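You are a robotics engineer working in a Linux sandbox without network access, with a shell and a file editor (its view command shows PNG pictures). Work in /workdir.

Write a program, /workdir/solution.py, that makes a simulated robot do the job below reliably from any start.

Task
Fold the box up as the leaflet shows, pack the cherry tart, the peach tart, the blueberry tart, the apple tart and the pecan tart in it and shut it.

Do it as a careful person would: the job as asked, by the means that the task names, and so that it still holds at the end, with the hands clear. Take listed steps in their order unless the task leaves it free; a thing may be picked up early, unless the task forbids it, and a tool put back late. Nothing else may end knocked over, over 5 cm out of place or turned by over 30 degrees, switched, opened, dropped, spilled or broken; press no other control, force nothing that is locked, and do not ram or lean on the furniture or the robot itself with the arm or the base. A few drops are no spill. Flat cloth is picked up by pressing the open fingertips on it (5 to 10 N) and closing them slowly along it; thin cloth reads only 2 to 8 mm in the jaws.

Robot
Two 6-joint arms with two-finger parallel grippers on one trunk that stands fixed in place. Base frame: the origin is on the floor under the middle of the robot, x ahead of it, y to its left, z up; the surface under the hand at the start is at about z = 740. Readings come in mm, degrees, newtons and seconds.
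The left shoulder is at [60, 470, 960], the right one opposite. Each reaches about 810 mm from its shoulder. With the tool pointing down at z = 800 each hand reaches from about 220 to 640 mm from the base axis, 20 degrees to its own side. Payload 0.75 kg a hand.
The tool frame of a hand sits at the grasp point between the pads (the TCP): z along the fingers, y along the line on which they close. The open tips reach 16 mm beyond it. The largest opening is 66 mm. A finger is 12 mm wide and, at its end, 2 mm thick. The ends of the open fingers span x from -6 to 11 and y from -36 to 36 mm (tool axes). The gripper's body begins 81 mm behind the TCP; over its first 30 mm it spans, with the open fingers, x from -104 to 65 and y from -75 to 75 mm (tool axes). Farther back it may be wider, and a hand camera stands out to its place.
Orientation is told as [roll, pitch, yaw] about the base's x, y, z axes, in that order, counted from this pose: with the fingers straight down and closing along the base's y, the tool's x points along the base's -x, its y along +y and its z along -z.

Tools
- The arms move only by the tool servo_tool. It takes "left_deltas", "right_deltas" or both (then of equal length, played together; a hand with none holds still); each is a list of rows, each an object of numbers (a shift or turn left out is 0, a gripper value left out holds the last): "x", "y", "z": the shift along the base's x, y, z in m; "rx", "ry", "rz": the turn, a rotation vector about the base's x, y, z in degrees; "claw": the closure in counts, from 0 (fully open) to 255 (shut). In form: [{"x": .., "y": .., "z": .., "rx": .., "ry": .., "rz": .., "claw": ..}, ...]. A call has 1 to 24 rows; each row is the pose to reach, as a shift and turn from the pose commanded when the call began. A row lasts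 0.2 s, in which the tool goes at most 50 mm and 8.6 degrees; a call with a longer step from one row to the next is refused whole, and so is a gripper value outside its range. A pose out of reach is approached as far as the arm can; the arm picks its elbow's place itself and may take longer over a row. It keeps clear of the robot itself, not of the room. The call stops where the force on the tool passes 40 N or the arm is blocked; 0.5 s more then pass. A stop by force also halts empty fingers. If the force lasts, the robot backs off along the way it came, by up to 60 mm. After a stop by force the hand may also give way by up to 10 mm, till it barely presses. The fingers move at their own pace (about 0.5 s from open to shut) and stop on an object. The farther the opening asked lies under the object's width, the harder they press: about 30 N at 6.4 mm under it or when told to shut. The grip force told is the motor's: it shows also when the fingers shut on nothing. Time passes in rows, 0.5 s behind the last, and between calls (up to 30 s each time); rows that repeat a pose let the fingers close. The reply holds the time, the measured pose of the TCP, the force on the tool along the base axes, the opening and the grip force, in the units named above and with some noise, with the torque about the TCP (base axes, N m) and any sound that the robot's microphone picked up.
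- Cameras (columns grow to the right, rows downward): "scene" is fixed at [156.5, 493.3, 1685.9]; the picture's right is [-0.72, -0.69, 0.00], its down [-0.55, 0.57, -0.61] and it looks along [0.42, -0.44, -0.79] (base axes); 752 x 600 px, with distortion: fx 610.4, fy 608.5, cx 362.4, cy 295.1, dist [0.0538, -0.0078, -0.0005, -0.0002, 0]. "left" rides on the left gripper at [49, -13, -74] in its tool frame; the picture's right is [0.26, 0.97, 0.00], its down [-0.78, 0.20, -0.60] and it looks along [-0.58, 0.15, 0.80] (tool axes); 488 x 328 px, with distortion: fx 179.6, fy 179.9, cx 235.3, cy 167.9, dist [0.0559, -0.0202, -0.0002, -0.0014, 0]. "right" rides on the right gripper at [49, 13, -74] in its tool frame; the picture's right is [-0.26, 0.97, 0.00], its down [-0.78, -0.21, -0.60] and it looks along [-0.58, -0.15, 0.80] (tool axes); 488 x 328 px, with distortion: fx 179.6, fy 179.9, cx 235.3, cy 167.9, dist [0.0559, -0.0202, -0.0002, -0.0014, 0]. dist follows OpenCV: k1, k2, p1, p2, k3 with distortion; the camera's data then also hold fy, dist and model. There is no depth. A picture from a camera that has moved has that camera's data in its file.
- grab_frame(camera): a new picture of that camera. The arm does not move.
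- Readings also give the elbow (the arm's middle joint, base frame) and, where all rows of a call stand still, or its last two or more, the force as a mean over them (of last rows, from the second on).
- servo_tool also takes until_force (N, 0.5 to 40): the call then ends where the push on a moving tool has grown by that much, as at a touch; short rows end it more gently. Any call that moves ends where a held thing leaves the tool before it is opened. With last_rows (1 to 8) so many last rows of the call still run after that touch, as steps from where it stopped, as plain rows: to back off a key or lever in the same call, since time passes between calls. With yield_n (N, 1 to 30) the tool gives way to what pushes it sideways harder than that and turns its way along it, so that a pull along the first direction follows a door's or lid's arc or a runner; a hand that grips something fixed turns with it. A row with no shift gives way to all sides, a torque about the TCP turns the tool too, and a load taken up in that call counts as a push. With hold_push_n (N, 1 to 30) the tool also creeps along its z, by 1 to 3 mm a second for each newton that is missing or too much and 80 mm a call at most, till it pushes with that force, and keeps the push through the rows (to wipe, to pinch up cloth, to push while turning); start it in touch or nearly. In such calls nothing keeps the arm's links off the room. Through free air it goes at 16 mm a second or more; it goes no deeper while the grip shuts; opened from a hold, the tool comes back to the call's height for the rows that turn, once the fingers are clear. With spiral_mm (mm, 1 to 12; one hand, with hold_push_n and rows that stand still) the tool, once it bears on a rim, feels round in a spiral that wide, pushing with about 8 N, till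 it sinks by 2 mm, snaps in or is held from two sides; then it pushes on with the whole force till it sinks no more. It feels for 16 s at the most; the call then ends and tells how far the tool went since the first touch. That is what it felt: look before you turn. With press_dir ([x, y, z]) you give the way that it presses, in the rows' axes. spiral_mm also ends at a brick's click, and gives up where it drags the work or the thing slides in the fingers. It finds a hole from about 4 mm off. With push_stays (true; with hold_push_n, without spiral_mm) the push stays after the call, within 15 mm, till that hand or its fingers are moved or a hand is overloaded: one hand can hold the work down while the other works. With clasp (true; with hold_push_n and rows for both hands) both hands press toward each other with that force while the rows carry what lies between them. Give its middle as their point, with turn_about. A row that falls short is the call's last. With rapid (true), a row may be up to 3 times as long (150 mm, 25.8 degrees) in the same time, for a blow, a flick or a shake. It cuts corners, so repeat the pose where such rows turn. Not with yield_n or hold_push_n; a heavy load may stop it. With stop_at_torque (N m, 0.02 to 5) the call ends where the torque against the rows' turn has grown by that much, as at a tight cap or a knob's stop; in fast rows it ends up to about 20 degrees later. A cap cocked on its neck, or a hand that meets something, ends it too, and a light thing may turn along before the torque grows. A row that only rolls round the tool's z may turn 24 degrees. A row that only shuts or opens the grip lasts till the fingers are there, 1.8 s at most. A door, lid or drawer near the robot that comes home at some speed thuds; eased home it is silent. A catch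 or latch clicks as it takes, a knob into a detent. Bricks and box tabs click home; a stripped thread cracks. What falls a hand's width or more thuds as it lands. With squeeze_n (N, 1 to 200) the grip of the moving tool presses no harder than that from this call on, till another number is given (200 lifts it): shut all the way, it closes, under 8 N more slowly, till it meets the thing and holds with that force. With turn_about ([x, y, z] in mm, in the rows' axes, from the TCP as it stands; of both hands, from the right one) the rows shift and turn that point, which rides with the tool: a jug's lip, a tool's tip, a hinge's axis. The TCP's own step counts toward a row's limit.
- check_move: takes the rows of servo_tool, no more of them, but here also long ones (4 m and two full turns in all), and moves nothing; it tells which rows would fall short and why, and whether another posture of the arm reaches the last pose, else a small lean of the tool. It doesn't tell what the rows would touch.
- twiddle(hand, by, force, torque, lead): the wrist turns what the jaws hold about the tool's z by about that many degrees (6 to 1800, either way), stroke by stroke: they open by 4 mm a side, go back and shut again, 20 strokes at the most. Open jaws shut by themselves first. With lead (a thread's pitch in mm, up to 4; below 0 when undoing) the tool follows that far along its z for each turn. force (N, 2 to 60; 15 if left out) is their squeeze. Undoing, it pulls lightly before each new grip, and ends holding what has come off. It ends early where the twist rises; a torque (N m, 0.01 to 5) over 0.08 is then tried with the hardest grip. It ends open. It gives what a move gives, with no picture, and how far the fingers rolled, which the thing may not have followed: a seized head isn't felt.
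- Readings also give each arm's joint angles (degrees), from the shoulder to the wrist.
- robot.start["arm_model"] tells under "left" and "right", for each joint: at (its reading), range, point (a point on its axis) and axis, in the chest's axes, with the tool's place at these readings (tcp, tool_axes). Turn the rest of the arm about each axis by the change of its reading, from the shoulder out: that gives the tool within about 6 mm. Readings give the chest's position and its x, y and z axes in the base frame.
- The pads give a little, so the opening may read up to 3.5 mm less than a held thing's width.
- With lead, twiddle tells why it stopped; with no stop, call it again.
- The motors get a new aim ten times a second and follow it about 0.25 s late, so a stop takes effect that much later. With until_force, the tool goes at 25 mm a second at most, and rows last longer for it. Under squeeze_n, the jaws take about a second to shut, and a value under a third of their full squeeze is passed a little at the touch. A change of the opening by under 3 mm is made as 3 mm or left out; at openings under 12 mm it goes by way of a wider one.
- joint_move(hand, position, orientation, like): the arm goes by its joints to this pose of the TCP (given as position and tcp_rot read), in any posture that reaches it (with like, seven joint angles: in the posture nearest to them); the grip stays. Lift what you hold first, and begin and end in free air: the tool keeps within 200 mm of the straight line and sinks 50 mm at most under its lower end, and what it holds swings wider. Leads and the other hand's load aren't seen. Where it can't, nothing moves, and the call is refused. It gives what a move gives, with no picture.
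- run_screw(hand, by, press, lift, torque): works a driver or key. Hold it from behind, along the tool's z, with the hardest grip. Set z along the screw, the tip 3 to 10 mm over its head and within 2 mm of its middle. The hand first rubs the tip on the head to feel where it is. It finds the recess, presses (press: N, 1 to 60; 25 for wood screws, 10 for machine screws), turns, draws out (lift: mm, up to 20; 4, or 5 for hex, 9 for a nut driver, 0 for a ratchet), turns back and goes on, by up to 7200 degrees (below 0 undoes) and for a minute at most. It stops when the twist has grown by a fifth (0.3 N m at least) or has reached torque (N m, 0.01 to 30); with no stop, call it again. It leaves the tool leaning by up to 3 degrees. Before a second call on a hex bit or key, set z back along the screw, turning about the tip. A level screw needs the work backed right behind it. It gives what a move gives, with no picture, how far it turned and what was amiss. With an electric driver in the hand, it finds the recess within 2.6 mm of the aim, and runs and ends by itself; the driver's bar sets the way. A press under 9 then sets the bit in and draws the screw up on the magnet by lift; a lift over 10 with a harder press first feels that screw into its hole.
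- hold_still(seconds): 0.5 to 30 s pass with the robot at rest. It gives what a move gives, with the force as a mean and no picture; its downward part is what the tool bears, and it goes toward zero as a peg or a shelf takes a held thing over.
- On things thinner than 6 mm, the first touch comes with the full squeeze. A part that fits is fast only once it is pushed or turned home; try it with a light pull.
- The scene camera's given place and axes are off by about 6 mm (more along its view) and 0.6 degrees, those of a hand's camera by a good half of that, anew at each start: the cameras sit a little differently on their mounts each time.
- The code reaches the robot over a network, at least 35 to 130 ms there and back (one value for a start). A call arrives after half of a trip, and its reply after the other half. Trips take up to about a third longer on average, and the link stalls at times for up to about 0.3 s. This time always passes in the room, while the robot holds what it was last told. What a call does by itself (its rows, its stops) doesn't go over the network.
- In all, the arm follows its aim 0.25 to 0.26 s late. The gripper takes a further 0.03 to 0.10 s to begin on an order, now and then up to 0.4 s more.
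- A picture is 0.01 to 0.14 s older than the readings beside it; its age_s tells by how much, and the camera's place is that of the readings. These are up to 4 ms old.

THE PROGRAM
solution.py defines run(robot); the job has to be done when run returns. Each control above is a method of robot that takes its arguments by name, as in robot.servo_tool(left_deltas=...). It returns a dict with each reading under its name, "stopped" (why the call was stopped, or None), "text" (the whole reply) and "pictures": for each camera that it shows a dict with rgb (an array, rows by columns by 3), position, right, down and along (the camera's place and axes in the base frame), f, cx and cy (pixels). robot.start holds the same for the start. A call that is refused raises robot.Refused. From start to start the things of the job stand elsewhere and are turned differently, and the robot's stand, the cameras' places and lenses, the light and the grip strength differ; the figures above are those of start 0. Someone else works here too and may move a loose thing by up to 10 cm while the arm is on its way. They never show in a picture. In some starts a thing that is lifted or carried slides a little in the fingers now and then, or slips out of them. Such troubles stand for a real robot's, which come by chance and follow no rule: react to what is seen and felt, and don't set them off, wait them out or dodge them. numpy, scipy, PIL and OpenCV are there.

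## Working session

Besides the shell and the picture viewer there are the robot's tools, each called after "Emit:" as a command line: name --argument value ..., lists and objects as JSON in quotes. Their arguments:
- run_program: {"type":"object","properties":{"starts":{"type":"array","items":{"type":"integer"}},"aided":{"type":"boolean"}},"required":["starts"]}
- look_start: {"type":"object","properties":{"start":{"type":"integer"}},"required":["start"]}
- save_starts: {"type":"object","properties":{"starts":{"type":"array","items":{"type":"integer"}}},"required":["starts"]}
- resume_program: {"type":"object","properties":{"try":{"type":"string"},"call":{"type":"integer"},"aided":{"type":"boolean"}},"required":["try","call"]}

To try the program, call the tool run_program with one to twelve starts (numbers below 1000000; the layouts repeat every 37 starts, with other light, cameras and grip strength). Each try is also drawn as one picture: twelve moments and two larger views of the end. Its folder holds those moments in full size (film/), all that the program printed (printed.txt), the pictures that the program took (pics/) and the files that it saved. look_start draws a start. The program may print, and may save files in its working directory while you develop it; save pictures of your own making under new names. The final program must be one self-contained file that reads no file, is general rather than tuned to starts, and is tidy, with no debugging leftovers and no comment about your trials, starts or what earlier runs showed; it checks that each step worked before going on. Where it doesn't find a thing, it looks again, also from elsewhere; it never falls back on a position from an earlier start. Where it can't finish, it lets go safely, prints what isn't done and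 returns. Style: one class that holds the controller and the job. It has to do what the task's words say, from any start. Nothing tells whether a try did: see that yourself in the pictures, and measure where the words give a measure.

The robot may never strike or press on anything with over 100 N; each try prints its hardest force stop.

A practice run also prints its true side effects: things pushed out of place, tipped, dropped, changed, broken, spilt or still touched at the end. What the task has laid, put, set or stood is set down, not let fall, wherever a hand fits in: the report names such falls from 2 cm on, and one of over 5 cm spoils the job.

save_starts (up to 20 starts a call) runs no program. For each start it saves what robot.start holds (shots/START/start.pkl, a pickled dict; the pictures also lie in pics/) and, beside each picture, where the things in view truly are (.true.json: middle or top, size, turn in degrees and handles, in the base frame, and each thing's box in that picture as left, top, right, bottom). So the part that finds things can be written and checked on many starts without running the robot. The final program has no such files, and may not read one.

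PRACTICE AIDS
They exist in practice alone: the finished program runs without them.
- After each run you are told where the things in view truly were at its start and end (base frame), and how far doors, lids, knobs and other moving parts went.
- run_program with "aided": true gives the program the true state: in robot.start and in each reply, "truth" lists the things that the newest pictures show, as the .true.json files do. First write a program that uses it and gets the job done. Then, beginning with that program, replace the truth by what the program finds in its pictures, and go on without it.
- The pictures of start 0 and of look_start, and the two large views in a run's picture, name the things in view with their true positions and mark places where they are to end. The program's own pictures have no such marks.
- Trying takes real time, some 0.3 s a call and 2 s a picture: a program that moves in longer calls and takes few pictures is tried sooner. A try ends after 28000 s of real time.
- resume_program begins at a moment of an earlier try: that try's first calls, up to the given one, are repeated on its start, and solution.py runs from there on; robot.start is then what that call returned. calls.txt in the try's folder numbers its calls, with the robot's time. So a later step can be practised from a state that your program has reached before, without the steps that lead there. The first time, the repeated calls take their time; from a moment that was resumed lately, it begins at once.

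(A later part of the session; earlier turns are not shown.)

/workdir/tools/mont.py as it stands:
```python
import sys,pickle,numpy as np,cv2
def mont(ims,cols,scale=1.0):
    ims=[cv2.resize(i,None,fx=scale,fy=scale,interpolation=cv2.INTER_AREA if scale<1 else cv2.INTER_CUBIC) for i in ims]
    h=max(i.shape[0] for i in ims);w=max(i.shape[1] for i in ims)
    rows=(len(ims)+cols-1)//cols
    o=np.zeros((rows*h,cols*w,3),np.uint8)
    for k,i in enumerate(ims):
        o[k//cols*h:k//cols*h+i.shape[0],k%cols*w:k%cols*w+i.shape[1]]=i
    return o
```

```bash
cd /workdir; cat src/f_steps.py; cat src/z_dev.py; cat dev/steps.py; cat dev/f3.py dev/f4.py
```

```text
    # ---- Holding and shifting the box ----

    def end_of(self, hand):
        """The sign of the box's y at the end where a hand works."""
        return -1 if hand == self.front else 1

    def lengthwise(self, hand, tilt, upright=True, skew=0.0):
        """Tool axes for fingers that point along the box from the hand's own end.

        Upright jaws have one finger above the other; skew turns the fingers away from the robot."""
        azimuth = -self.end_of(hand) * (90 + skew * self.near)
        return facing(azimuth, tilt, 90 * SIDE[hand] * upright)

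    def reaching(self, hand, point, roll=0.0):
        """Tool axes, in the box frame, with which a hand gets to a place at ease."""
        out = self.to_base(point) - vec(60, 470 * SIDE[hand], 0)
        tilt = np.degrees(np.arcsin(np.clip((np.hypot(*out[:2]) - 440) / 216, 0.1, 0.62)))
        return self.axes.T @ facing(heading(out), tilt, roll)

    def hold(self, hand, force=16.0, x=0.0, y=45.0):
        """Press the box's floor on the table."""
        spot = vec(x, y * self.end_of(hand), CARD)
        there = np.linalg.norm(self.aimed(hand) - spot) < 80 and np.any(self.arms[hand].force)
        self.press(hand, *spot[:2], self.lengthwise(hand, 35, skew=15), 14 if there else 90, force)

    def stand_back(self, hand, distance=190.0, height=130.0):
        self.let_up(hand)
        self.travel(hand, (0, distance * self.end_of(hand), height), self.lengthwise(hand, 30), height=height)

    def slide_to(self, x, y, yaw, holds):
        """Slide the box over the table under one or both hands."""
        for hand, spot in holds.items():
            self.press(hand, *spot, self.reaching(hand, vec(*spot, 0)), force=7.0)
        start = vec(*self.origin[:2], heading(self.axes[:, 0]))
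        change = vec(x - start[0], y - start[1], wrap(yaw - start[2]))
        count = int(max(np.hypot(*change[:2]) / 6, abs(change[2]) / 2, 4))
        turns = {hand: self.arms[hand].goal[1] for hand in holds}
        rows = {hand: [] for hand in holds}
        for t in np.arange(1, count + 3) / count:
            before = {hand: self.to_base((*spot, 0)) for hand, spot in holds.items()}
            self.set_frame(*(start + change * min(t, 1)))
            for hand, spot in holds.items():
                row = self.rows(hand, (*spot, CARD + 1), self.axes.T @ turns[hand])[-1]
                shift = self.to_base((*spot, 0)) - before[hand]
                row.force = 2.8 * shift / (np.linalg.norm(shift) + 0.5) - 7 * Z
                rows[hand].append(row)
        self.play(rows)
        for hand in holds:
            self.let_up(hand)

    def slip_beneath(self, hand, x, y):
        """Get a lower finger under a flat panel's edge while the other hand tips the box up by a side."""
        other, k, end = HANDS[hand == 'left'], self.near, self.end_of(hand)
        low, R = (3, SIDE[hand], 16), self.lengthwise(other, 32, upright=False)
        self.stand_back(hand, abs(y) + 20, 80)
        self.let_up(other)
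        grip, pivot, tipped = vec(91.5 * k, -30 * end, 34), vec(-91.5 * k, 0, 0), about_y(-7 * k)
        self.travel(other, grip + 45 * Z, R, GRASP, 56, height=85)
        self.look(other)
        self.travel(hand, (x, y + 12 * end, 14), self.lengthwise(hand, 42), low, WIDE, height=60)
        self.move(other, grip, tip=GRASP, step=15)
        self.move(other, grip, tip=GRASP, opening=0, least=4)
        self.move(other, pivot + tipped @ (grip - pivot), tipped @ R, GRASP, step=5)
        self.move(hand, [(x, y + 10 * end, 5), (x, y - 8 * end, 5), (x, y - 15 * end, 11)], tip=low, step=5)
        self.attempt(other, grip, R, GRASP, step=5)
        self.move(other, grip, tip=GRASP, opening=50, least=2)
        self.hold(other, y=60)
        self.look(other)
        return low

    # ---- Folding ----

    def lift_ear(self, k):
        """Pick a flat front ear up by friction on its edge and get the lower finger under it."""
        hand, ear, edge = self.front, ('front ear', k), (113 * k, -152.2)
        low = (3, SIDE[hand], 16)
        for attempt in range(6):
            spot = vec(edge[0], edge[1] - 1, 0)
            self.travel(hand, spot - 5 * Y + 11 * Z, self.lengthwise(hand, 9), low, WIDE, height=9 if attempt else 80)
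            self.move(hand, spot - 5 * Y + 3 * Z, tip=low, step=3)
            spot[2] = self.touch_down(hand, low)
            self.move(hand, spot, tip=low, step=1)
            self.move(hand, spot, tip=low, force=3.5 * Y, least=4)
            self.move(hand, spot + 2 * Z, tip=low, step=0.3)
            arc = [spot + 58.7 * vec(0, 1 - cos(a), sin(a)) for a in np.linspace(5, 32, 5)]
            self.move(hand, arc, tip=low, force=vec(0, 2.6, -1), step=1.7)
            self.wait(1)
            self.move(hand, spot + vec(0, -12, 20), self.lengthwise(hand, 30), low, force=(0, 0, 0), step=5)
            self.look(hand, ear)
            if self.angles[ear] > 5:
                self.move(hand, spot + vec((0, -7, 6), (0, -4, 2), (0, 5, 2), (0, 12, 5)), tip=low, step=3)
                return low
        raise Trouble('an ear cannot be picked up')

    def start_side(self, k):
        """Raise a side by its front ear until it stays a little up, and flatten the ear again."""
        hand, side, ear = self.front, ('side', k), ('front ear', k)
        low = self.lift_ear(k)
        bend = 56 if k == self.near else 50
        R = self.lengthwise(hand, 90 - bend) @ about_y(-10 * k * self.near)
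        turns = np.arange(0, 51, 5)
        grips = [on_panel(ear, {side: a, ear: bend}, 118 * k, -135) for a in turns]
        axes = np.array([folded(side, {side: a})[0] @ R for a in turns])
        self.move(hand, [on_panel(ear, {ear: a}, 118 * k, -130, 0) for a in (15, 30, 40)], tip=low, step=6)
        self.move(hand, grips[0], R, GRASP, opening=0, step=5)
        self.move(hand, grips[1:], axes[1:], GRASP, step=5)
        self.wait(2)
        self.move(hand, grips[-1], tip=GRASP, opening=40, least=3)
        self.move(hand, grips[-1] - 45 * axes[-1][:, 2] + 20 * Z, tip=GRASP, step=12)
        self.angles.update({side: 22, ear: 30})
        spot = on_panel(ear, {side: 19}, 103 * k, -140, CARD)
        self.travel(hand, spot + vec(0, 10, 45), self.lengthwise(hand, 25), opening=0, height=70)
        self.move(hand, [spot + vec(0, 3, 15), spot], step=5)
        self.move(hand, spot, force=(0, 0, -3), least=3)
        self.let_up(hand)
        self.angles.update({side: 15, ear: 10})
        self.look(hand, side, ear)

    def overfold_side(self, k):
        """Push a side far over and keep it there, so that it springs back to upright."""
        hand, side, inward = self.front, ('side', k), -k * X
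        R, outer = about_y(4 * k) @ self.lengthwise(hand, 25, upright=False), (8, -k, 16)

        def rim(a):
            return np.maximum(on_panel(side, {side: a}, 139.8 * k, -65, 0) + vec(-k, 0, -12), (-200, -200, 2))

        def face(a):
            return on_panel(side, {side: a}, 127 * k, -65, 0)

        start = self.angles[side]
        self.travel(hand, rim(start) - 7 * inward, R, outer, WIDE, height=70)
        self.move(hand, rim(start), tip=outer, force=1.5 * inward, step=2)
        self.move(hand, [rim(a) for a in np.linspace(start + 4, 75, 9)], tip=outer, step=2.5)
        self.look(hand)
        self.move(hand, [face(a) for a in np.linspace(90, 145, 7)], tip=outer, step=4,
                  force=9 * (inward * sin(150) + Z * cos(150)))
        self.wait(12)
        self.look(hand)
        self.move(hand, [face(a) for a in range(140, 89, -10)] + [(106 * k, -65, 42), (108 * k, -65, 80)],
                  tip=outer, force=(0, 0, 0), step=10)
        self.angles.update({side: 90, ('front ear', k): -8, ('back ear', k): -20})
        self.look(hand, side)

    def fold_ear(self, hand, k):
        """Sweep an ear in with one finger and keep it there past the right angle."""
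        end = self.end_of(hand)
        ear, outer = ('front ear' if end < 0 else 'back ear', k), (3, k * end, 16)
        R = self.lengthwise(hand, 42 if k != self.near and end > 0 else 32, upright=False)

        def spot(a, r=40.0):
            return vec(k * (94 - r * sin(a)), end * (93.5 + r * cos(a)), 16)

        turns = np.linspace(-30, 140, 12)
        self.travel(hand, spot(-55, 44), about_y(2 * k) @ R, outer, WIDE, height=70)
        self.move(hand, [spot(a) for a in turns], np.array([about_y(k * min(2, 12 - a / 6)) @ R for a in turns]),
                  outer, np.interp(turns, (30, 90), (WIDE, 30)), step=8)
        self.wait(5)
        self.look(hand)
        self.move(hand, [spot(120), spot(100), spot(80), spot(72) + 60 * Z], tip=outer, step=15)
        self.angles[ear] = 87
        self.look(hand, ear)

    def raise_front(self):
        hand = self.front
        low = self.slip_beneath(hand, 20 * self.near, -196.8)
        turns = np.arange(10, 91, 10)
        arc = [on_panel('inner', {'front': a, 'top': a / 12, 'inner': a / 12}, (20 - a / 5) * self.near, -177, 0)
               for a in turns]
        self.move(hand, arc, np.array([self.lengthwise(hand, max(42 - a / 4, 28)) for a in turns]), low, step=8)
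        self.wait(3)
        self.look(hand)
        self.move(hand, [(0, -135, 85), (0, -160, 125)], tip=low, step=12)
        self.angles.update(front=50, top=1, inner=1)

    def roll_front(self):
        """Roll the inner wall over the ears with the upper finger, while the lower one backs the front wall."""
        hand = self.front
        high, low = (3, -SIDE[hand], 16), (3, SIDE[hand], 16)
        if self.angles['top'] + self.angles['inner'] < 45:
            turns = np.arange(26, 147, 12)
            self.move(hand, [(0, -190, 125), (0, -185, 65)], self.lengthwise(hand, 28), high, 24, step=20)
            self.move(hand, [(0, -150, 72), (0, -125, 81), (0, -100, 86)], tip=high, step=8)
        else:
            turns = np.arange(98, 147, 12)
            self.travel(hand, (0, -140, 28), self.lengthwise(hand, 58), low, WIDE, height=110)
            self.move(hand, (0, -99, 30), tip=low, step=6)
        tilts = np.interp(turns, (90, 150), (28, -28))
        arc = np.array([on_panel('inner', {'front': 90, 'top': min(0.8 * a, 92), 'inner': a - min(0.8 * a, 92)},
                                 0, -188, 0) for a in turns])
        gapes = np.where(tilts > 0, (arc[:, 1] + 99) / cos(tilts),
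                         (arc[:, 1] + 99) * cos(tilts) + (arc[:, 2] - 50) * sin(tilts))
        self.attempt(hand, arc, np.array([self.lengthwise(hand, t) for t in tilts]), high, np.maximum(gapes, 24),
                     force=(0, -1, -3), step=5)
        self.look(hand)
        # Jaws that lean back lift the wall as they close, so that its tabs slide over the floor.
        R, closing, foot = self.lengthwise(hand, -28), vec(0, -cos(28), sin(28)), vec(0, -73, 12)
        for _ in range(3):
            self.attempt(hand, foot, R, high, 42, force=(0, 0, 0), step=2.5, least=3)
            self.look(hand)
            self.attempt(hand, foot + 18 * closing, tip=high, opening=22, step=2, least=8, squeeze_n=25)
            self.look(hand)
            if self.state[hand + '_opening'] < 27:
                break
        self.attempt(hand, self.aimed(hand), opening=0, least=6, squeeze_n=13)
        self.look(hand)
        self.attempt(hand, (0, -93, 25), self.lengthwise(hand, -3), step=3)
        self.attempt(hand, (0, -93, 21), force=(0, 0, -10), step=1, least=6)
        self.look(hand)
        self.attempt(hand, self.place(hand), opening=40, force=(0, 0, 0), least=3, squeeze_n=200)
        self.move(hand, (0, -92, 64), step=15)
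        self.look(hand, 'front', 'top', 'inner')
        if self.angles['front'] > 80:
            self.move(hand, (0, -90, 60), self.lengthwise(hand, 5), opening=0, least=3)
            self.attempt(hand, (0, -90, 51.5), step=3)
            self.attempt(hand, (0, -90, 51.5), force=(0, 0, -12), least=5)
            self.let_up(hand)
            self.look(hand, 'front', 'top', 'inner')

    def wing_grip(self, k, angles, splay):
        """Place and axes for a pinch on the front end of a wing."""
        wing = ('wing', k)
        flat = facing(-90 - splay * k, 90, 90 * SIDE[self.back] * k * self.near)
        return on_panel(wing, angles, 117 * k, 299), folded(wing, angles)[0] @ flat

    def follow(self, hand, poses, **how):
        self.move(hand, [pose[0] for pose in poses], np.array([pose[1] for pose in poses]), GRASP, **how)

    def raise_back(self):
        """Lift the lid by its near wing and stand the back wall up.  The wing stays in the fingers."""
        hand, k = self.back, self.near
        low = self.slip_beneath(hand, 110 * k, 312.6)
        self.move(hand, [on_panel(('wing', k), {'back': 0.6 * a, 'lid': 0.4 * a}, 112 * k, 290, 0)
                         for a in range(8, 41, 8)], tip=low, step=10)
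        self.look(hand)
        self.follow(hand, [self.wing_grip(k, {'back': 32, 'lid': 18}, 25)], opening=0, step=6)
        self.look(hand)
        self.follow(hand, [self.wing_grip(k, {'back': 32 + 58 * t, 'lid': 18 - 15 * t}, 25)
                           for t in np.linspace(0.1, 1, 10)], step=12)
        self.wait(6)
        self.look(hand)
        self.follow(hand, [self.wing_grip(k, {'back': a, 'lid': 0}, 25) for a in (80, 70, 60)], step=15)
        self.angles.update(back=60, lid=0)

    def fold_wing(self, k, splay):
        """Turn a pinched wing far over, keep it there and let it go."""
        hand, wing = self.back, ('wing', k)
        self.follow(hand, [self.wing_grip(k, {**self.angles, wing: a}, splay) for a in range(10, 151, 10)], step=12)
        self.wait(8)
        self.show(hand, GRASP)
        self.look(hand, use=False)
        back = [self.wing_grip(k, {**self.angles, wing: a}, splay) for a in range(140, 89, -10)]
        self.follow(hand, back, step=12)
        self.move(hand, back[-1][0], tip=GRASP, opening=36, least=3)
        self.move(hand, back[-1][0] - 70 * back[-1][1][:, 2], tip=GRASP, step=15)
        self.angles[wing] = 88

    def take(self, hand, grip):
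        """Come along the fingers to a grip on a panel that stands free, and pinch it."""
        point, R = grip()
        self.travel(hand, point - 75 * R[:, 2], R, GRASP, WIDE, height=point[2] + 75)
        self.look(hand, 'back', 'lid')
        point, R = grip()
        self.follow(hand, [(point - 45 * R[:, 2], R), (point, R)], step=15)
        self.move(hand, point, tip=GRASP, opening=0, least=4)

    def fold_flap(self):
        hand = self.back

        def grip(angles):
            return on_panel('flap', angles, 0, 360), folded('flap', angles)[0] @ self.lengthwise(hand, 90)

        self.take(hand, lambda: grip(self.angles))
        poses = [grip({**self.angles, 'flap': a}) for a in range(10, 101, 10)]
        self.follow(hand, poses, step=12)
        self.wait(3)
        self.show(hand, GRASP)
        self.look(hand, use=False)
        self.follow(hand, poses[-2:4:-1], step=15)
        self.move(hand, poses[5][0], tip=GRASP, opening=40, least=3)
        self.move(hand, poses[5][0] - 60 * poses[5][1][:, 2], tip=GRASP, step=15)
        self.angles['flap'] = 57

    def shut(self):
        """Push the lid over from behind, tuck the flap in from the front and press the lid home."""
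        front, back = self.front, self.back
        self.let_up(front)
        self.travel(front, (0, -112, 25), self.lengthwise(front, 50), opening=0, height=110)
        self.move(front, (0, -99.5, 25), step=6)
        R, rest = self.lengthwise(back, 50), dict(self.angles)
        low = {'back': rest['back'] - 12, 'lid': rest['lid']}
        self.travel(back, on_panel('lid', low, 0, 365, 0), R, opening=0, height=250)
        lifted = [{'back': low['back'] + t * (70 - low['back']), 'lid': low['lid'] + t * (22 - low['lid'])}
                  for t in np.linspace(0, 1, 8)]
        self.move(back, [on_panel('lid', a, 0, 308, 0) for a in lifted], step=15)
        self.look(front, use=False)
        self.move(back, on_panel('lid', {'back': 80, 'lid': 15}, 0, 210, 0), step=12)
        self.look(front, use=False)
        for stage in ((25, 35, 45), (52, 59, 66)):
            self.move(back, [on_panel('lid', {'back': 89, 'lid': a}, 0, 212, 0) for a in stage], step=4)
            self.show(back)
            self.look(front, use=False)
        self.angles.update(back=88, lid=66)

        def on_flap(lid, flap, above=0.0):
            return on_panel('flap', {'back': 88, 'lid': lid, 'flap': flap}, 0, 349, -above)

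        self.move(front, [(0, -150, 60), (0, -150, 140), on_flap(66, 57, 20)], step=25)
        self.move(front, on_flap(68, 62), step=4)
        self.look(front, use=False)
        self.move(back, self.aimed(back) + vec(0, 25, 25), step=12)
        self.move(back, [(0, 130, 90), (0, 120, 32)], self.lengthwise(back, 40), step=25)
        self.move(back, (0, 99.5, 32), step=5)
        self.look(back, use=False)
        self.move(front, [on_flap(*a) for a in ((70, 75), (73, 90), (76, 102))], step=4)
        self.show(front)
        self.look(front, use=False)
        self.move(front, [on_flap(*a) for a in ((80, 101), (83.5, 97))], step=3)
        self.show(front)
        self.look(front, use=False)
        self.move(front, [(0, -112, 62), (0, -112, 95)], step=8)
        self.look(front, use=False)
        self.move(front, [(0, -70, 95), (0, -70, 52)], self.lengthwise(front, 25), step=6)
        self.move(front, (0, -70, 51), force=(0, 0, -4), least=4)
        self.wait(6)
        self.look(front, use=False)
        self.let_up(front)
        self.move(back, (0, 125, 40), step=10)
        self.stand_back(front)
        self.stand_back(back)
        self.look(front, 'back', 'lid')

import builtins,pickle,traceback
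np.set_printoptions(precision=1,suppress=True,linewidth=200)
OUT=open('out.txt','w')
def print(*a,**k): builtins.print(*a,**k,file=OUT,flush=True)
NAMES={'front':'front wall','top':'wall top','inner':'inner wall','back':'back wall','lid':'lid','flap':'lid flap'}
for s_,n_ in ((-1,'left'),(1,'right')):
    for k_,m_ in (('side','side'),('front ear','front ear'),('back ear','back ear'),('wing','lid wing')): NAMES[k_,s_]=n_+' '+m_
SHORT={k:(k if isinstance(k,str) else {'side':'S','front ear':'FE','back ear':'BE','wing':'W'}[k[0]]+'-+'[k[1]>0]) for k in NAMES}
class Logged:
    def __init__(s,r): s.r=r;s.start=r.start;s.Refused=r.Refused;s.log=[];s.job=None
    def __getattr__(s,name):
        f=getattr(s.r,name)
        def call(**k):
            r=f(**k);j=s.job
            s.log.append(dict(kind='pic' if name=='grab_frame' else name,r={a:v for a,v in (j.state if name=='grab_frame' else r).items() if a not in('pictures','truth')},pics=r.get('pictures',{}),truth=r.get('truth'),
                arms={h:dict(vars(a)) for h,a in j.arms.items()},frame=(j.origin,j.axes),angles=dict(j.angles),extra={k:getattr(j,k) for k in ('front','back','near','clicked')}))
            if name!='check_move':
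                for l in r.get('text','').split('\n'):
                    if 'sound' in l or 'click' in l or 'out of reach' in l or 'thud' in l: print(f'   !{len(s.log)}',l[:160])
                if r.get('stopped'): print(f'   !{len(s.log)}',r['stopped'][:100])
            return r
        return call
DQ16={'left':vec(.05,.07,-.29,-.05,.7,5.51),'right':vec(.25,.41,-.74,-.65,.05,7.14)}
def true_frame(truth):
    T={t['name'][4:]:t for t in truth or []};A=[];B=[]
    if '' in T: A.append((0,0));B.append(T['']['centre'][:2])
    for n,p in {'left side':(-91.5,0),'right side':(91.5,0),'front wall':(0,-96.5),'back wall':(0,96.5)}.items():
        if n in T: A.append(p);B.append(T[n]['pivot'][:2])
    if len(A)<2: return (*B[0],T['']['yaw']) if '' in T else None
    A=np.array(A,float);B=np.array(B);a=A-A.mean(0);c=B-B.mean(0)
    yaw=heading(((a*c).sum(),(a[:,0]*c[:,1]-a[:,1]*c[:,0]).sum()));return (*(B.mean(0)-about_z(yaw)[:2,:2]@A.mean(0)),yaw)
def true_angles(truth):
    T={t['name'][4:]:t for t in truth or []};return {k:T[n]['now'] for k,n in NAMES.items() if n in T}
class Dev(BoxJob):
    def peek(s,cam='scene',tag='',use=True):
        r=s.robot.grab_frame(camera=cam);f=true_frame(r.get('truth'));A=true_angles(r.get('truth'));o=''
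        if f: o='(%.1f %.1f %.1f)'%(*s.to_box(vec(f[0],f[1],0))[:2],wrap(f[2]-heading(s.axes[:,0])))
        if f and use: s.set_frame(*f)
        if use: s.angles.update(A)
        tl=[t['tilt'] for t in r.get('truth') or [] if t['name']=='box' and t['tilt']]
        print(f'[{len(s.robot.log)} {cam[0]} {tag}]',o,*(['tilt',*tl] if tl else []),' '.join(f'{SHORT[k]}={a:.0f}' for k,a in A.items() if abs(a)>.7));return r
    def show(s,h,tip=TIP,tag=''):
        print(f'#{len(s.robot.log)} {h[0]} {tag} goal',s.aimed(h,tip),'err',s.place(h,tip)-s.aimed(h,tip),'F',np.round(vec(*s.state[h+'_force'])@s.axes).astype(int),'op',s.state[h+'_opening'])
def dev(cls):
    def run(robot):
        r=Logged(robot);j=cls(r);r.job=j
        try: j.go()
        except Exception as e: print('EXC',repr(e),*[f'\n  {f.name}: {f.line[:130]}' for f in traceback.extract_tb(e.__traceback__) if f.name not in('run','move','play','command','<dictcomp>','send','swing','go')][-3:])
        print('time',j.state['time_s'],'calls',len(r.log));pickle.dump(r.log,open('log.pkl','wb'))
    return run
def unplain(o):
    if isinstance(o,dict): return {k:unplain(v) for k,v in o.items()}
    if isinstance(o,tuple): return np.array(o[1]) if o[0]=='A' else tuple(unplain(v) for v in o[1])
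    return o
def restore(s):
    S=unplain(STATE);s.origin,s.axes=S['frame'];s.angles=S['angles'];s.state={**S['r'],'text':''};vars(s).update(S['extra'])
    for h in HANDS: vars(s.arms[h]).update(S['arms'][h])
Dev.restore=restore
class S(Dev):
    def boot(s):
        for h in HANDS: s.arms[h].bias=DQ16[h];s.take_over(h)
        s.set_frame(400,15,176);s.peek('scene');s.peek('left');s.peek('right')
    def look(s,hand,*panels,use=True):
        import sys;A=dict(s.angles);s.peek(hand,sys._getframe(1).f_code.co_name)
        s.angles.update({p:a for p,a in A.items() if p not in panels})
    def sides(s):
        F,B=s.front,s.back
        for k in (-s.near,s.near): s.hold(B,x=55*k);s.look(B);s.start_side(k);s.hold(B);s.overfold_side(k)
    def ears(s):
        F,B=s.front,s.back
        for k in (-s.near,s.near): s.fold_ear(F,k)
        s.stand_back(B);s.hold(F,10);s.look(F)
        for k in (-s.near,s.near): s.fold_ear(B,k)
    def wall(s):
        s.raise_front()
        for i in range(2):
            s.roll_front()
            if s.angles['top']>85: break
    def lid(s):
        F,B,k=s.front,s.back,s.near
        s.raise_back();s.fold_wing(k,25);s.angles.update(back=42,lid=-6);s.look(B,'back','lid')
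        s.slide_to(370,0,heading(s.axes[:,0]),{F:(0,-30)});s.hold(F);s.look(F)
        s.take(B,lambda:s.wing_grip(-k,s.angles,22));s.fold_wing(-k,22);s.fold_flap();s.look(B,'back','lid')
class E(S):
    def go(s):
        s.boot()
        s.slide_to(415,35,187,{'left':(0,-120),'right':(0,150)});s.look('right')
        s.sides();s.ears();s.wall();s.lid();s.shut()
run=dev(E)
class E(S):
    def go(s):
        s.restore();hand=s.front
        s.move(hand, [(0, -135, 85), (0, -160, 125)], tip=(3,1,16), step=12)
        s.angles.update(front=50, top=1, inner=1);s.hold(s.back,y=60)
        s.roll_front();s.lid();s.shut()
run=dev(E)
```

```bash
cd /workdir; cat runs/050*/out.txt; cat tools/er.py; cat tools/pv.py; python3 tools/er.py 4 23 f=-1
```

```text
[11 l roll_front] (0.2 0.8 -0.3) front=88 top=98 inner=47 S-=91 FE-=90 BE-=85 S+=90 FE+=90
[13 l roll_front] (0.0 0.0 0.0) front=88 top=98 inner=50 S-=91 FE-=90 BE-=85 S+=90 FE+=90
[15 l roll_front] (0.4 -0.2 -0.0) front=89 top=95 inner=65 S-=90 FE-=90 BE-=85 S+=90 FE+=90
[17 l roll_front] (0.2 -0.2 0.2) front=89 top=95 inner=65 S-=90 FE-=90 BE-=85 S+=90 FE+=90
[20 l roll_front] (0.0 0.2 -0.0) front=89 top=95 inner=65 S-=90 FE-=90 BE-=85 S+=90 FE+=90
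[23 l roll_front] (-0.0 -0.4 0.2) front=52 top=56 inner=36 S-=88 FE-=88 BE-=85 S+=90 FE+=87
[31 l slip_beneath] (10.7 11.3 2.1) front=51 top=56 inner=36 FE-=88 S+=90 FE+=87 BE+=88
[45 l slip_beneath] (-2.8 -3.7 0.4) front=40 top=73 inner=51 lid=4 S-=90 FE-=92 S+=91 FE+=89
[47 r raise_back] (0.0 0.0 0.0) front=40 top=72 inner=52 S-=90 FE-=98 S+=91 FE+=96
[49 r raise_back] (0.0 0.0 0.0) front=39 top=72 inner=53 S-=90 FE-=100 S+=91 FE+=98
[53 r raise_back] (0.1 -0.2 -0.2) front=36 top=73 inner=54 S-=90 FE-=105 S+=91 FE+=105
#57 r  goal [ 60.1 184.5 184.5] err [ 2.2  0.5 -2. ] F [ 1 -1  0] op 3.1
[58 r fold_wing] (3.5 -10.8 -0.5) tilt 1 front=17 top=89 inner=60 flap=-28 S-=89 FE-=95 FE+=95 W+=144
[62 r lid] (1.3 -0.0 -0.6) front=15 top=91 inner=60 S-=88 FE-=93 BE-=85 S+=91 FE+=93 BE+=89
[78 l lid] (1.1 -3.7 1.3) front=16 top=70 inner=44 S-=87 FE-=88 BE-=85 S+=90 FE+=86 BE+=88
[81 r take] (0.0 0.0 0.0) front=16 top=70 inner=44 flap=-14 S-=87 FE-=88 S+=90 FE+=86
#86 r  goal [-60.1 248.2 136.8] err [-2.6  7.7 -4.4] F [-3  2 -1] op 4.7
[87 r fold_wing] (2.0 0.8 -1.3) front=16 top=70 inner=44 lid=-19 flap=-17 S-=87 FE-=88 W-=135 FE+=86
[94 r take] (1.1 0.0 -0.6) front=16 top=70 inner=45 flap=-14 S-=87 FE-=88 BE-=85 S+=90 FE+=86
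#98 r  goal [ -0.  257.6 163.7] err [-1.  -1.1  1.6] F [4 4 1] op 0.0
[99 r fold_flap] (0.0 0.0 0.0) front=16 top=70 inner=45 lid=-9 flap=-14 S-=87 FE-=88 S+=90 FE+=86
[103 r lid] (0.0 0.0 0.0) front=16 top=70 inner=45 flap=-14 S-=87 FE-=88 BE-=85 S+=90 FE+=86
[115 l shut] (-2.7 -15.2 0.2) front=19 top=95 inner=58 lid=-9 S-=87 FE-=99 S+=89 FE+=100 W+=84
[117 l shut] (-0.2 0.2 -0.0) front=18 top=95 inner=58 back=30 lid=-9 FE-=99 BE-=85 FE+=100 BE+=88
#118 r  goal [ 0.  51.9 99.2] err [ 0.1 -0.8 -0. ] F [4 4 2] op 0.0
[119 l shut] (0.1 0.1 -0.1) front=18 top=96 inner=58 back=30 S-=87 FE-=99 BE-=85 FE+=100 BE+=88
#120 r  goal [-0.  37.3 79.7] err [-0.3 -0.7  1.5] F [4 3 3] op 0.0
[121 l shut] (0.0 0.0 0.0) front=18 top=96 inner=58 back=30 S-=87 FE-=99 BE-=85 FE+=100 BE+=88
[124 l shut] (0.9 -15.7 0.3) front=16 top=55 inner=36 back=30 S-=87 FE-=88 BE-=85 FE+=86 BE+=88
[128 r shut] (0.1 -0.1 0.1) front=16 top=55 inner=36 back=27 lid=-9 FE-=88 BE-=85 FE+=86 BE+=88
#129 l  goal [ -0.  -80.7  79.6] err [-0.2  0.3  0.1] F [ 3 -4  2] op 0.0
[130 l shut] (0.0 0.0 0.0) front=16 top=55 inner=36 back=27 lid=-9 FE-=88 BE-=85 FE+=86 BE+=88
#131 l  goal [ -0.  -84.8  56.1] err [-0.4 -0.2 -0.1] F [-1  0  2] op 0.0
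[132 l shut] (0.0 0.0 0.0) front=16 top=55 inner=36 back=27 lid=-9 FE-=88 BE-=85 FE+=86 BE+=88
[134 l shut] (0.0 0.0 0.0) front=16 top=55 inner=36 back=27 lid=-9 FE-=88 BE-=85 FE+=86 BE+=88
[138 l shut] (0.0 0.0 0.0) front=16 top=55 inner=36 back=27 lid=-9 FE-=88 BE-=85 FE+=86 BE+=88
[146 l shut] (0.0 0.0 0.0) front=16 top=55 inner=36 back=27 lid=-9 flap=-14 FE-=88 W-=80 W+=84
time 608.4 calls 146
"er.py a b [hand=] [r=] : goal and error of the low fingertip in the box frame for calls a..b"
import sys,glob,pickle
exec(open('src/a_head.py').read()+open('src/b_motion.py').read().split('class BoxJob')[-1].join(['','']) if 0 else open('src/a_head.py').read()+open('src/b_motion.py').read())
np.set_printoptions(precision=1,suppress=True,linewidth=200)
a=sys.argv[1:];kw=dict(x.split('=') for x in a if '=' in x);a=[int(x) for x in a if '=' not in x]
L=pickle.load(open(sorted(glob.glob('runs/'+kw.get('r','')+'*'))[-1]+'/log.pkl','rb'));h=kw.get('hand','left');tip=(3,int(kw.get('f',1)),16)
for n in range(a[0],a[1]+1):
    e=L[n-1]
    if e['kind']=='pic': print(n,'pic');continue
    j=BoxJob.__new__(BoxJob);j.state=e['r'];j.origin,j.axes=e['frame'];j.arms={k:SimpleNamespace(**v) for k,v in e['arms'].items()}
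    print(n,'goal',j.aimed(h,tip),'at',j.place(h,tip),'ff',j.arms[h].force@j.axes,'push',j.push(h).round(),'op',e['r'][h+'_opening'],round(j.arms[h].opening),'grip',e['r'][h+'_grasp_force'])
import sys,glob,cv2,pickle,os;sys.path.insert(0,'tools')
from mont import mont
# usage: pv.py n1 n2 ... [r=run] [s=scale] [c=cols] [crop=x,y,w,h]
a=sys.argv[1:];kw=dict(x.split('=') for x in a if '=' in x);a=[x for x in a if '=' not in x]
run=sorted(glob.glob('runs/'+kw.get('r','')+'*'))[-1]
if os.path.exists('v/a.png'): os.remove('v/a.png')
L=pickle.load(open(run+'/log.pkl','rb'));ims=[]
if not a: a=[str(i+1) for i,e in enumerate(L) if e['pics'] and kw.get('cam','') in list(e['pics'])[0]]
for n in a:
    (k,c),=L[int(n)-1]['pics'].items();im=c['rgb'][:,:,::-1].copy()
    if k=='scene':
        if 'crop' in kw: x,y,w,h=map(int,kw['crop'].split(','));im=im[y:y+h,x:x+w]
        im=cv2.resize(im,None,fx=328/im.shape[0],fy=328/im.shape[0],interpolation=cv2.INTER_CUBIC if im.shape[0]<328 else cv2.INTER_AREA)
    else: im=cv2.rotate(im,cv2.ROTATE_180)
    cv2.putText(im,n,(5,20),0,.6,(0,0,255),2);ims.append(im)
cv2.imwrite('v/a.png',mont(ims,int(kw.get('c',3)),float(kw.get('s',1))))
4 goal [   0.  -101.7  156. ] at [  -0.2 -102.6  154.6] ff [0. 0. 0.] push [ 5. -3.  2.] op 65.7 66 grip 0.0
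5 goal [   0.  -101.7  156. ] at [  -0.  -102.7  154.7] ff [0. 0. 0.] push [ 4. -2.  3.] op 65.7 66 grip 0.0
6 goal [   0.  -101.7  156. ] at [   0.1 -102.9  154.9] ff [0. 0. 0.] push [ 4. -3.  2.] op 65.7 66 grip 0.0
7 goal [  -0. -185.   65.] at [  -1.5 -184.9   64.9] ff [0. 0. 0.] push [ 1. -1. -2.] op 23.8 24 grip 0.1
8 goal [   0. -100.   86.] at [  -0.9 -102.6   84.4] ff [0. 0. 0.] push [-5.  5. -2.] op 23.5 24 grip 0.0
9 goal [ -0.  -67.7  19.5] at [ -2.2 -53.5  58.7] ff [ 0. -1. -3.] push [-4.  3. -6.] op 50.1 41 grip 1.9
10 goal [ -0.  -67.7  19.5] at [ -2.  -68.2  20.2] ff [ 0. -1. -3.] push [-6.  5. -5.] op 40.3 41 grip 0.4
11 pic
12 goal [ -0. -73.  12.] at [ -1.9 -70.3  18.8] ff [0. 0. 0.] push [-5.  7. -5.] op 40.0 42 grip 0.0
13 pic
14 goal [  0.  -88.9  20.5] at [ -1.2 -80.7  25.3] ff [0. 0. 0.] push [  9. -16.  -0.] op 25.9 22 grip 13.0
15 pic
16 goal [ -0.4 -98.4  25.6] at [ -1.4 -80.7  25.4] ff [0. 0. 0.] push [  7. -11.   1.] op 25.9 0 grip 13.0
17 pic
18 goal [  0. -93.  25.] at [ -2.4 -83.4  33.6] ff [0. 0. 0.] push [ 4. -4. -3.] op 15.3 0 grip 12.4
19 goal [  0. -93.  21.] at [ -2.5 -83.7  32.4] ff [  0.   0. -10.] push [ -6.   5. -24.] op 15.3 0 grip 12.3
20 pic
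21 goal [ -2.5 -71.6  31.6] at [ -1.7 -70.5  34.8] ff [0. 0. 0.] push [-1.  0.  2.] op 40.3 40 grip 0.2
22 goal [ -0. -72.  63.] at [  0.7 -71.7  63. ] ff [0. 0. 0.] push [-0.  1.  4.] op 40.0 40 grip 0.0
23 pic
```

```bash
cd /workdir; ls runs | tail -15; ls start0 start0/pics; cat dev/vis.py; cat tools/dry.py; cat tools/rs.py tools/mk.sh tools/dr.sh
```

```text
036_start16
037_start16
038_start16
039_start16
040_start16
041_start16
042_start16
043_start16
044_start16
045_start16
046_start16
047_start16
048_start16
049_start16
050_start16
start0:
pics

start0/pics:
000_left.json
000_left.png
000_right.json
000_right.png
000_scene.json
000_scene.png
def mirror(p): return [(-x,y) for x,y in p[::-1]]
HALF=[(0,-196.8),(33.7,-196.8),(34.5,-199.8),(67,-199.8),(67.8,-196.8),(86,-196.8),(89.2,-151.5),(89.2,-145.5),(92.9,-145.5),(92.9,-96),(95.3,-94.2),(95.3,-152.2),(128.4,-152.2),(138,-133.2),(138,-94.2),(139.8,-94.2),(139.8,94.2),(138,94.2),(138,129.9),(128.2,149.6),(95,149.6),(95,94.2),(92,96),(92,146),(88,146),(88,152),(99,157.5),(110,168),(120,181),(127.5,196),(127.5,306.5),(88,320.7),(88,327.7),(82.6,327.7),(70.8,368.5),(0,368.5)]
OUTLINE=np.array(HALF[1:-1]+mirror(HALF[1:-1]))
SLOT=[(32,-91.2),(32,-86.9),(68.8,-86.9),(68.8,-91.2)]
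def project(c,P,pose=None):
    pos,M=pose if pose is not None else campose(c)
    d=(P-pos)@M;z=np.maximum(d[...,2],1e-3);x=d[...,0]/z;y=d[...,1]/z
    k1,k2,p1,p2,k3=c['dist'];r2=np.minimum(x*x+y*y,3.2);g=1+k1*r2+k2*r2*r2+k3*r2**3
    return np.stack([c['f']*(x*g+2*p1*x*y+p2*(r2+2*x*x))+c['cx'],c['fy']*(y*g+p1*(r2+2*y*y)+2*p2*x*y)+c['cy']],-1)
def campose(c):
    M=np.array([c['right'],c['down'],c['along']],float).T;u,_,vt=np.linalg.svd(M)
    return np.array(c['position'],float),u@vt
def samples(polys,step,trim=1.0):
    P=[];N=[]
    for poly in polys:
        poly=np.array(poly,float)
        for a,b in zip(poly,np.roll(poly,-1,0)):
            L=np.linalg.norm(b-a)
            if L<4: continue
            t=(b-a)/L;n=max(1,int((L-2*trim)/step))
            for s in trim+(np.arange(n)+.5)*(L-2*trim)/n: P.append(a+t*s);N.append((t[1],-t[0]))
    return np.array(P),np.array(N)
FP,FN=samples([OUTLINE,SLOT,mirror(SLOT)],4)
def bil(img,uv): 
    sh=uv.shape[:-1];uv=uv.reshape(sh[0],-1,2).astype(np.float32)
    return cv2.remap(img,uv[...,0],uv[...,1],cv2.INTER_LINEAR,borderMode=cv2.BORDER_REPLICATE).reshape(sh+img.shape[2:])
def fit_flat(c,cen,yaw,pose=None,ranges=(30,20,12,8,5,3,2,2),prior=(15,5)):
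    "camera pose from the flat blank"
    rgb=c['rgb'].astype(np.float32);H,W=rgb.shape[:2]
    g=cv2.GaussianBlur(rgb[...,2],(0,0),0.7);hi=np.percentile(g,92)
    dark=cv2.morphologyEx((rgb.max(2)<hi*.33).astype(np.uint8),cv2.MORPH_OPEN,np.ones((7,7)));dark=cv2.dilate(dark,np.ones((5,5))).astype(np.float32)
    Rb=rz(yaw);P=np.c_[FP,np.zeros(len(FP))]@Rb.T+V(cen[0],cen[1],742.8);N=np.c_[FN,np.zeros(len(FP))]@Rb.T;T=np.cross([0,0,1],N)
    p0,M0=pose if pose is not None else campose(c);x=np.zeros(6);piv=p0+M0[:,2]*100
    def mk(x): R=rv(x[3:]);return piv+R@(p0-piv)+x[:3],R@M0
    for rg in ranges:
        ps=mk(x);uv=project(c,P,ps);t=project(c,P+T,ps)-uv;t/=np.linalg.norm(t,axis=1)[:,None]+1e-9
        n=np.c_[t[:,1],-t[:,0]];n*=np.sign(np.sum(n*(project(c,P+N,ps)-uv),1))[:,None]
        ok=((P-ps[0])@ps[1][:,2]>20)&(uv[:,0]>3)&(uv[:,0]<W-4)&(uv[:,1]>3)&(uv[:,1]<H-4)
        s=np.arange(-rg-1,rg+1.01,.5);Q=uv[:,None]+n[:,None]*s[None,:,None];pr=bil(g,Q);dk=bil(dark,Q)
        d=(pr[:,:-4]-pr[:,4:])*(dk[:,2:-2]<.01)*(pr[:,:-4]>hi*.6);sc=d*np.exp(-.5*(s[2:-2]/(rg*1.2))**2)
        k=np.clip(sc.argmax(1),1,d.shape[1]-2);i=np.arange(len(k));a,b,e=d[i,k-1],d[i,k],d[i,k+1]
        off=s[2:-2][k]+.5*np.clip(.5*(a-e)/np.minimum(a-2*b+e,-1e-3),-1,1);ok&=b>hi*.13
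        tg=uv+n*off[:,None];w0=ok*1.0
        for it in range(3):
            f=lambda x:np.sum((project(c,P,mk(x))-tg)*n,1)
            r=f(x);J=np.array([(f(x+np.eye(6)[j]*.01)-r)/.01 for j in range(6)]).T
            sg=max(.5,rg/4);w=w0/(1+(r/sg)**2)/sg**2/4;Pr=np.diag([1/prior[0]**2]*3+[1/prior[1]**2]*3)
            A=J.T@(J*w[:,None])+Pr;x=x-np.linalg.solve(A,J.T@(w*r)+Pr@x)
    r=f(x);return mk(x),dict(n=int((ok&(abs(r)<1)).sum()),rms=float(np.sqrt(np.mean(r[ok]**2))) if ok.any() else 9,sd=np.sqrt(np.diag(np.linalg.inv(A))),r=r,ok=ok,uv=project(c,P,mk(x)))
MOUNT={'left':(V(48.7,-12.8,-74),rv([-31.17,-23.97,72.47])),'right':(V(48.7,12.8,-74),rv([-25.70,-33.37,100.81]))}
def rays(c,uv,pose=None):
    pos,M=pose if pose is not None else campose(c)
    K=np.array([[c['f'],0,c['cx']],[0,c['fy'],c['cy']],[0,0,1.]])
    xy=cv2.undistortPointsIter(np.asarray(uv,float).reshape(-1,1,2),K,np.array(c['dist'],float),None,None,(3,30,1e-9)).reshape(-1,2)
    return pos,np.c_[xy,np.ones(len(xy))]@M.T
"dry run of solution.py on an ideal robot: reach, row limits, clearances"
import sys,pickle,os,numpy as np
src=open('/workdir/solution.py').read();st=int(sys.argv[1]) if len(sys.argv)>1 else 16
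start=pickle.load(open(f'/workdir/shots/{st}/start.pkl','rb'))
os.makedirs('/tmp/dry',exist_ok=True);os.chdir('/tmp/dry');G={};exec(compile(src,'solution.py','exec'),G);globals().update({k:v for k,v in G.items() if k not in('print','run')})
from scipy.spatial import cKDTree
def boxpts(lo,hi,d=12):
    ax=[np.linspace(a,b,max(2,int((b-a)/d)+2)) for a,b in zip(lo,hi)];P=np.stack(np.meshgrid(*ax),-1).reshape(-1,3)
    return P[((P==lo)|(P==hi)).any(1)]
def handpts(h,op):
    P=[boxpts((-32,-75,-115),(32,75,-78)),boxpts((-25,-25,-200),(25,25,-115)),boxpts((-112,-25,-125),(-60,25,-80)),boxpts((-60,-15,-140),(-25,15,-110)),boxpts((38,-12-13*SIDE[h],-95),(65,12-13*SIDE[h],-72))]
    for s in (-1,1):
        for t in np.linspace(0,1,14):
            for x in (-2-16*t,3,8+20*t):
                for y in (0,2+26*t): P.append([[x,s*(op/2+y),16-75*t]])
    return np.vstack(P)
class Mock:
    Refused=RuntimeError
    def __init__(s):
        s.start=start;s.q={h:np.delete(vec(*start[h+'_joint angles']),2) for h in HANDS};s.c={h:forward(h,s.q[h]-slack(h,s.q[h])[0]) for h in HANDS};s.op={h:66 for h in HANDS};s.t=0;s.n=0
    def rep(s):
        r=dict(stopped=None,text='',time_s=round(s.t,1),pictures={},truth=[])
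        for h in HANDS:
            q=s.q[h];p,R=forward(h,q)
            r.update({h+'_joint angles':list(np.insert(q,2,0)),h+'_position':list(p),h+'_tcp_rot':list(Rotation.from_matrix(R@DOWN).as_euler('xyz',degrees=True)),h+'_force':[0,0,0],h+'_opening':s.op[h],h+'_grasp_force':0})
        return r
    def chk(s):
        W={};m=lambda k,v:s.worst.__setitem__(k,min(s.worst.get(k,999),round(v)))
        for h in HANDS:
            qa=inverse(h,*s.c[h],s.q[h]);sag,f=slack(h,qa);q=np.clip(s.q[h],qa+sag-f,qa+sag+f);s.q[h]=q
            p,R,P,_=chain(h,q);R=R@about_z(-SIDE[h]*6);loc=handpts(h,s.op[h]);w=loc@R.T+p;W[h]=np.vstack([w,np.linspace(P[2],P[3],20)])
            m('z'+h[0],w[loc[:,2]<-50,2].min()-740);m('m'+h[0],min((qa-JOINT_MIN).min(),(JOINT_MAX-qa).min()));m('w'+h[0],abs(qa[4]));m('beam'+h[0],np.maximum(w[:,0]-165,w[:,2]-875).min())
        m('gap',cKDTree(W['left']).query(W['right'])[0].min())
    def done(s):
        lim=dict(z=5,m=2,w=12,b=5,g=25);w={k:v for k,v in s.worst.items() if v<lim[k[0]]}
        if w and w!=getattr(s,'pw',0):
            import traceback;fr=[f for f in traceback.extract_stack() if f.filename=='solution.py' and f.name not in('call','send','play','move','swing','travel','<genexpr>','anchor','run','attempt','follow','steps')]
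            print(s.n,w,fr[-1].name,':',src.split('\n')[fr[-1].lineno-1].strip()[:90])
        s.pw=w;return s.rep()
    def joint_move(s,hand,position,orientation,like=None):
        s.n+=1;s.worst={};s.c[hand]=(vec(*position),Rotation.from_euler('xyz',orientation,degrees=True).as_matrix()@DOWN);s.q[hand]=np.delete(vec(*like),2);s.chk();s.t+=1;return s.done()
    def servo_tool(s,left_deltas=None,right_deltas=None,**kw):
        s.n+=1;s.worst={};c0=dict(s.c);D={h:d for h,d in (('left',left_deltas),('right',right_deltas)) if d}
        for i in range(len(list(D.values())[0])):
            for h,d in D.items():
                g=lambda *k:vec(*[d[i].get(x,0) for x in k]);new=(c0[h][0]+1000*g('x','y','z'),turn(g('rx','ry','rz'))@c0[h][1])
                if np.linalg.norm(new[0]-s.c[h][0])>50 or np.linalg.norm(rotvec(new[1]@s.c[h][1].T))>8.6: print(s.n,'ROW TOO LONG',h,i)
                s.c[h]=new
                if 'claw' in d[i]: s.op[h]=66*(1-d[i]['claw']/255)
            s.chk();s.t+=.2
        s.t+=.6;return s.done()
    def hold_still(s,seconds): s.n+=1;s.t+=seconds;return s.rep()
    def grab_frame(s,camera): s.n+=1;return dict(pictures={},truth=[],text='')
m=Mock();G['run'](m);print('calls',m.n,'time',round(m.t))
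if os.path.exists('out.txt'):
    t=open('out.txt').read()
    if 'EXC' in t: print(t[t.index('EXC'):])
"rs.py run n : write dev/state.py with the controller's state at picture call n (numbered as in out.txt)"
import sys,glob,pickle,base64,zlib,re
run=sorted(glob.glob('runs/'+sys.argv[1]+'*'))[-1];L=pickle.load(open(run+'/log.pkl','rb'));n=int(sys.argv[2]);e=L[n-1];assert e['kind']=='pic'
total=len([l for l in open(run+'/calls.txt') if re.match(r'\s*\d',l)])
import numpy as np
def plain(o):
    if isinstance(o,np.ndarray): return ('A',o.tolist())
    if isinstance(o,dict): return {k:plain(v) for k,v in o.items()}
    if isinstance(o,(tuple,list)): return ('T',[plain(v) for v in o])
    return o.item() if isinstance(o,np.generic) else o
S=plain(dict(arms=e['arms'],frame=e['frame'],angles=e['angles'],r={k:v for k,v in e['r'].items() if k.startswith(('left','right','time','stopped'))},extra=e.get('extra',{})))
open('dev/state.py','w').write('STATE='+repr(S)+'\n');print(run.split('/')[-1],'call',total-len(L)+n)
#!/bin/bash
# mk.sh dev/x.py : build an experiment
cd /workdir; cat src/[a-y]_*.py src/z_dev.py "$@" | sed "s/hand cannot reach its place')/hand cannot reach its place', asked.round())/" > solution.py
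#!/bin/bash
# dr.sh start dev/x.py ... : dry-run an experiment, leave the real build in solution.py
cd /workdir; s=$1; shift; tools/mk.sh "$@"; cp solution.py /tmp/real.py
sed -i 's/if self.angles\[ear\] > 5:/if True:/' solution.py; python3 tools/dry.py $s; cp /tmp/real.py solution.py
```

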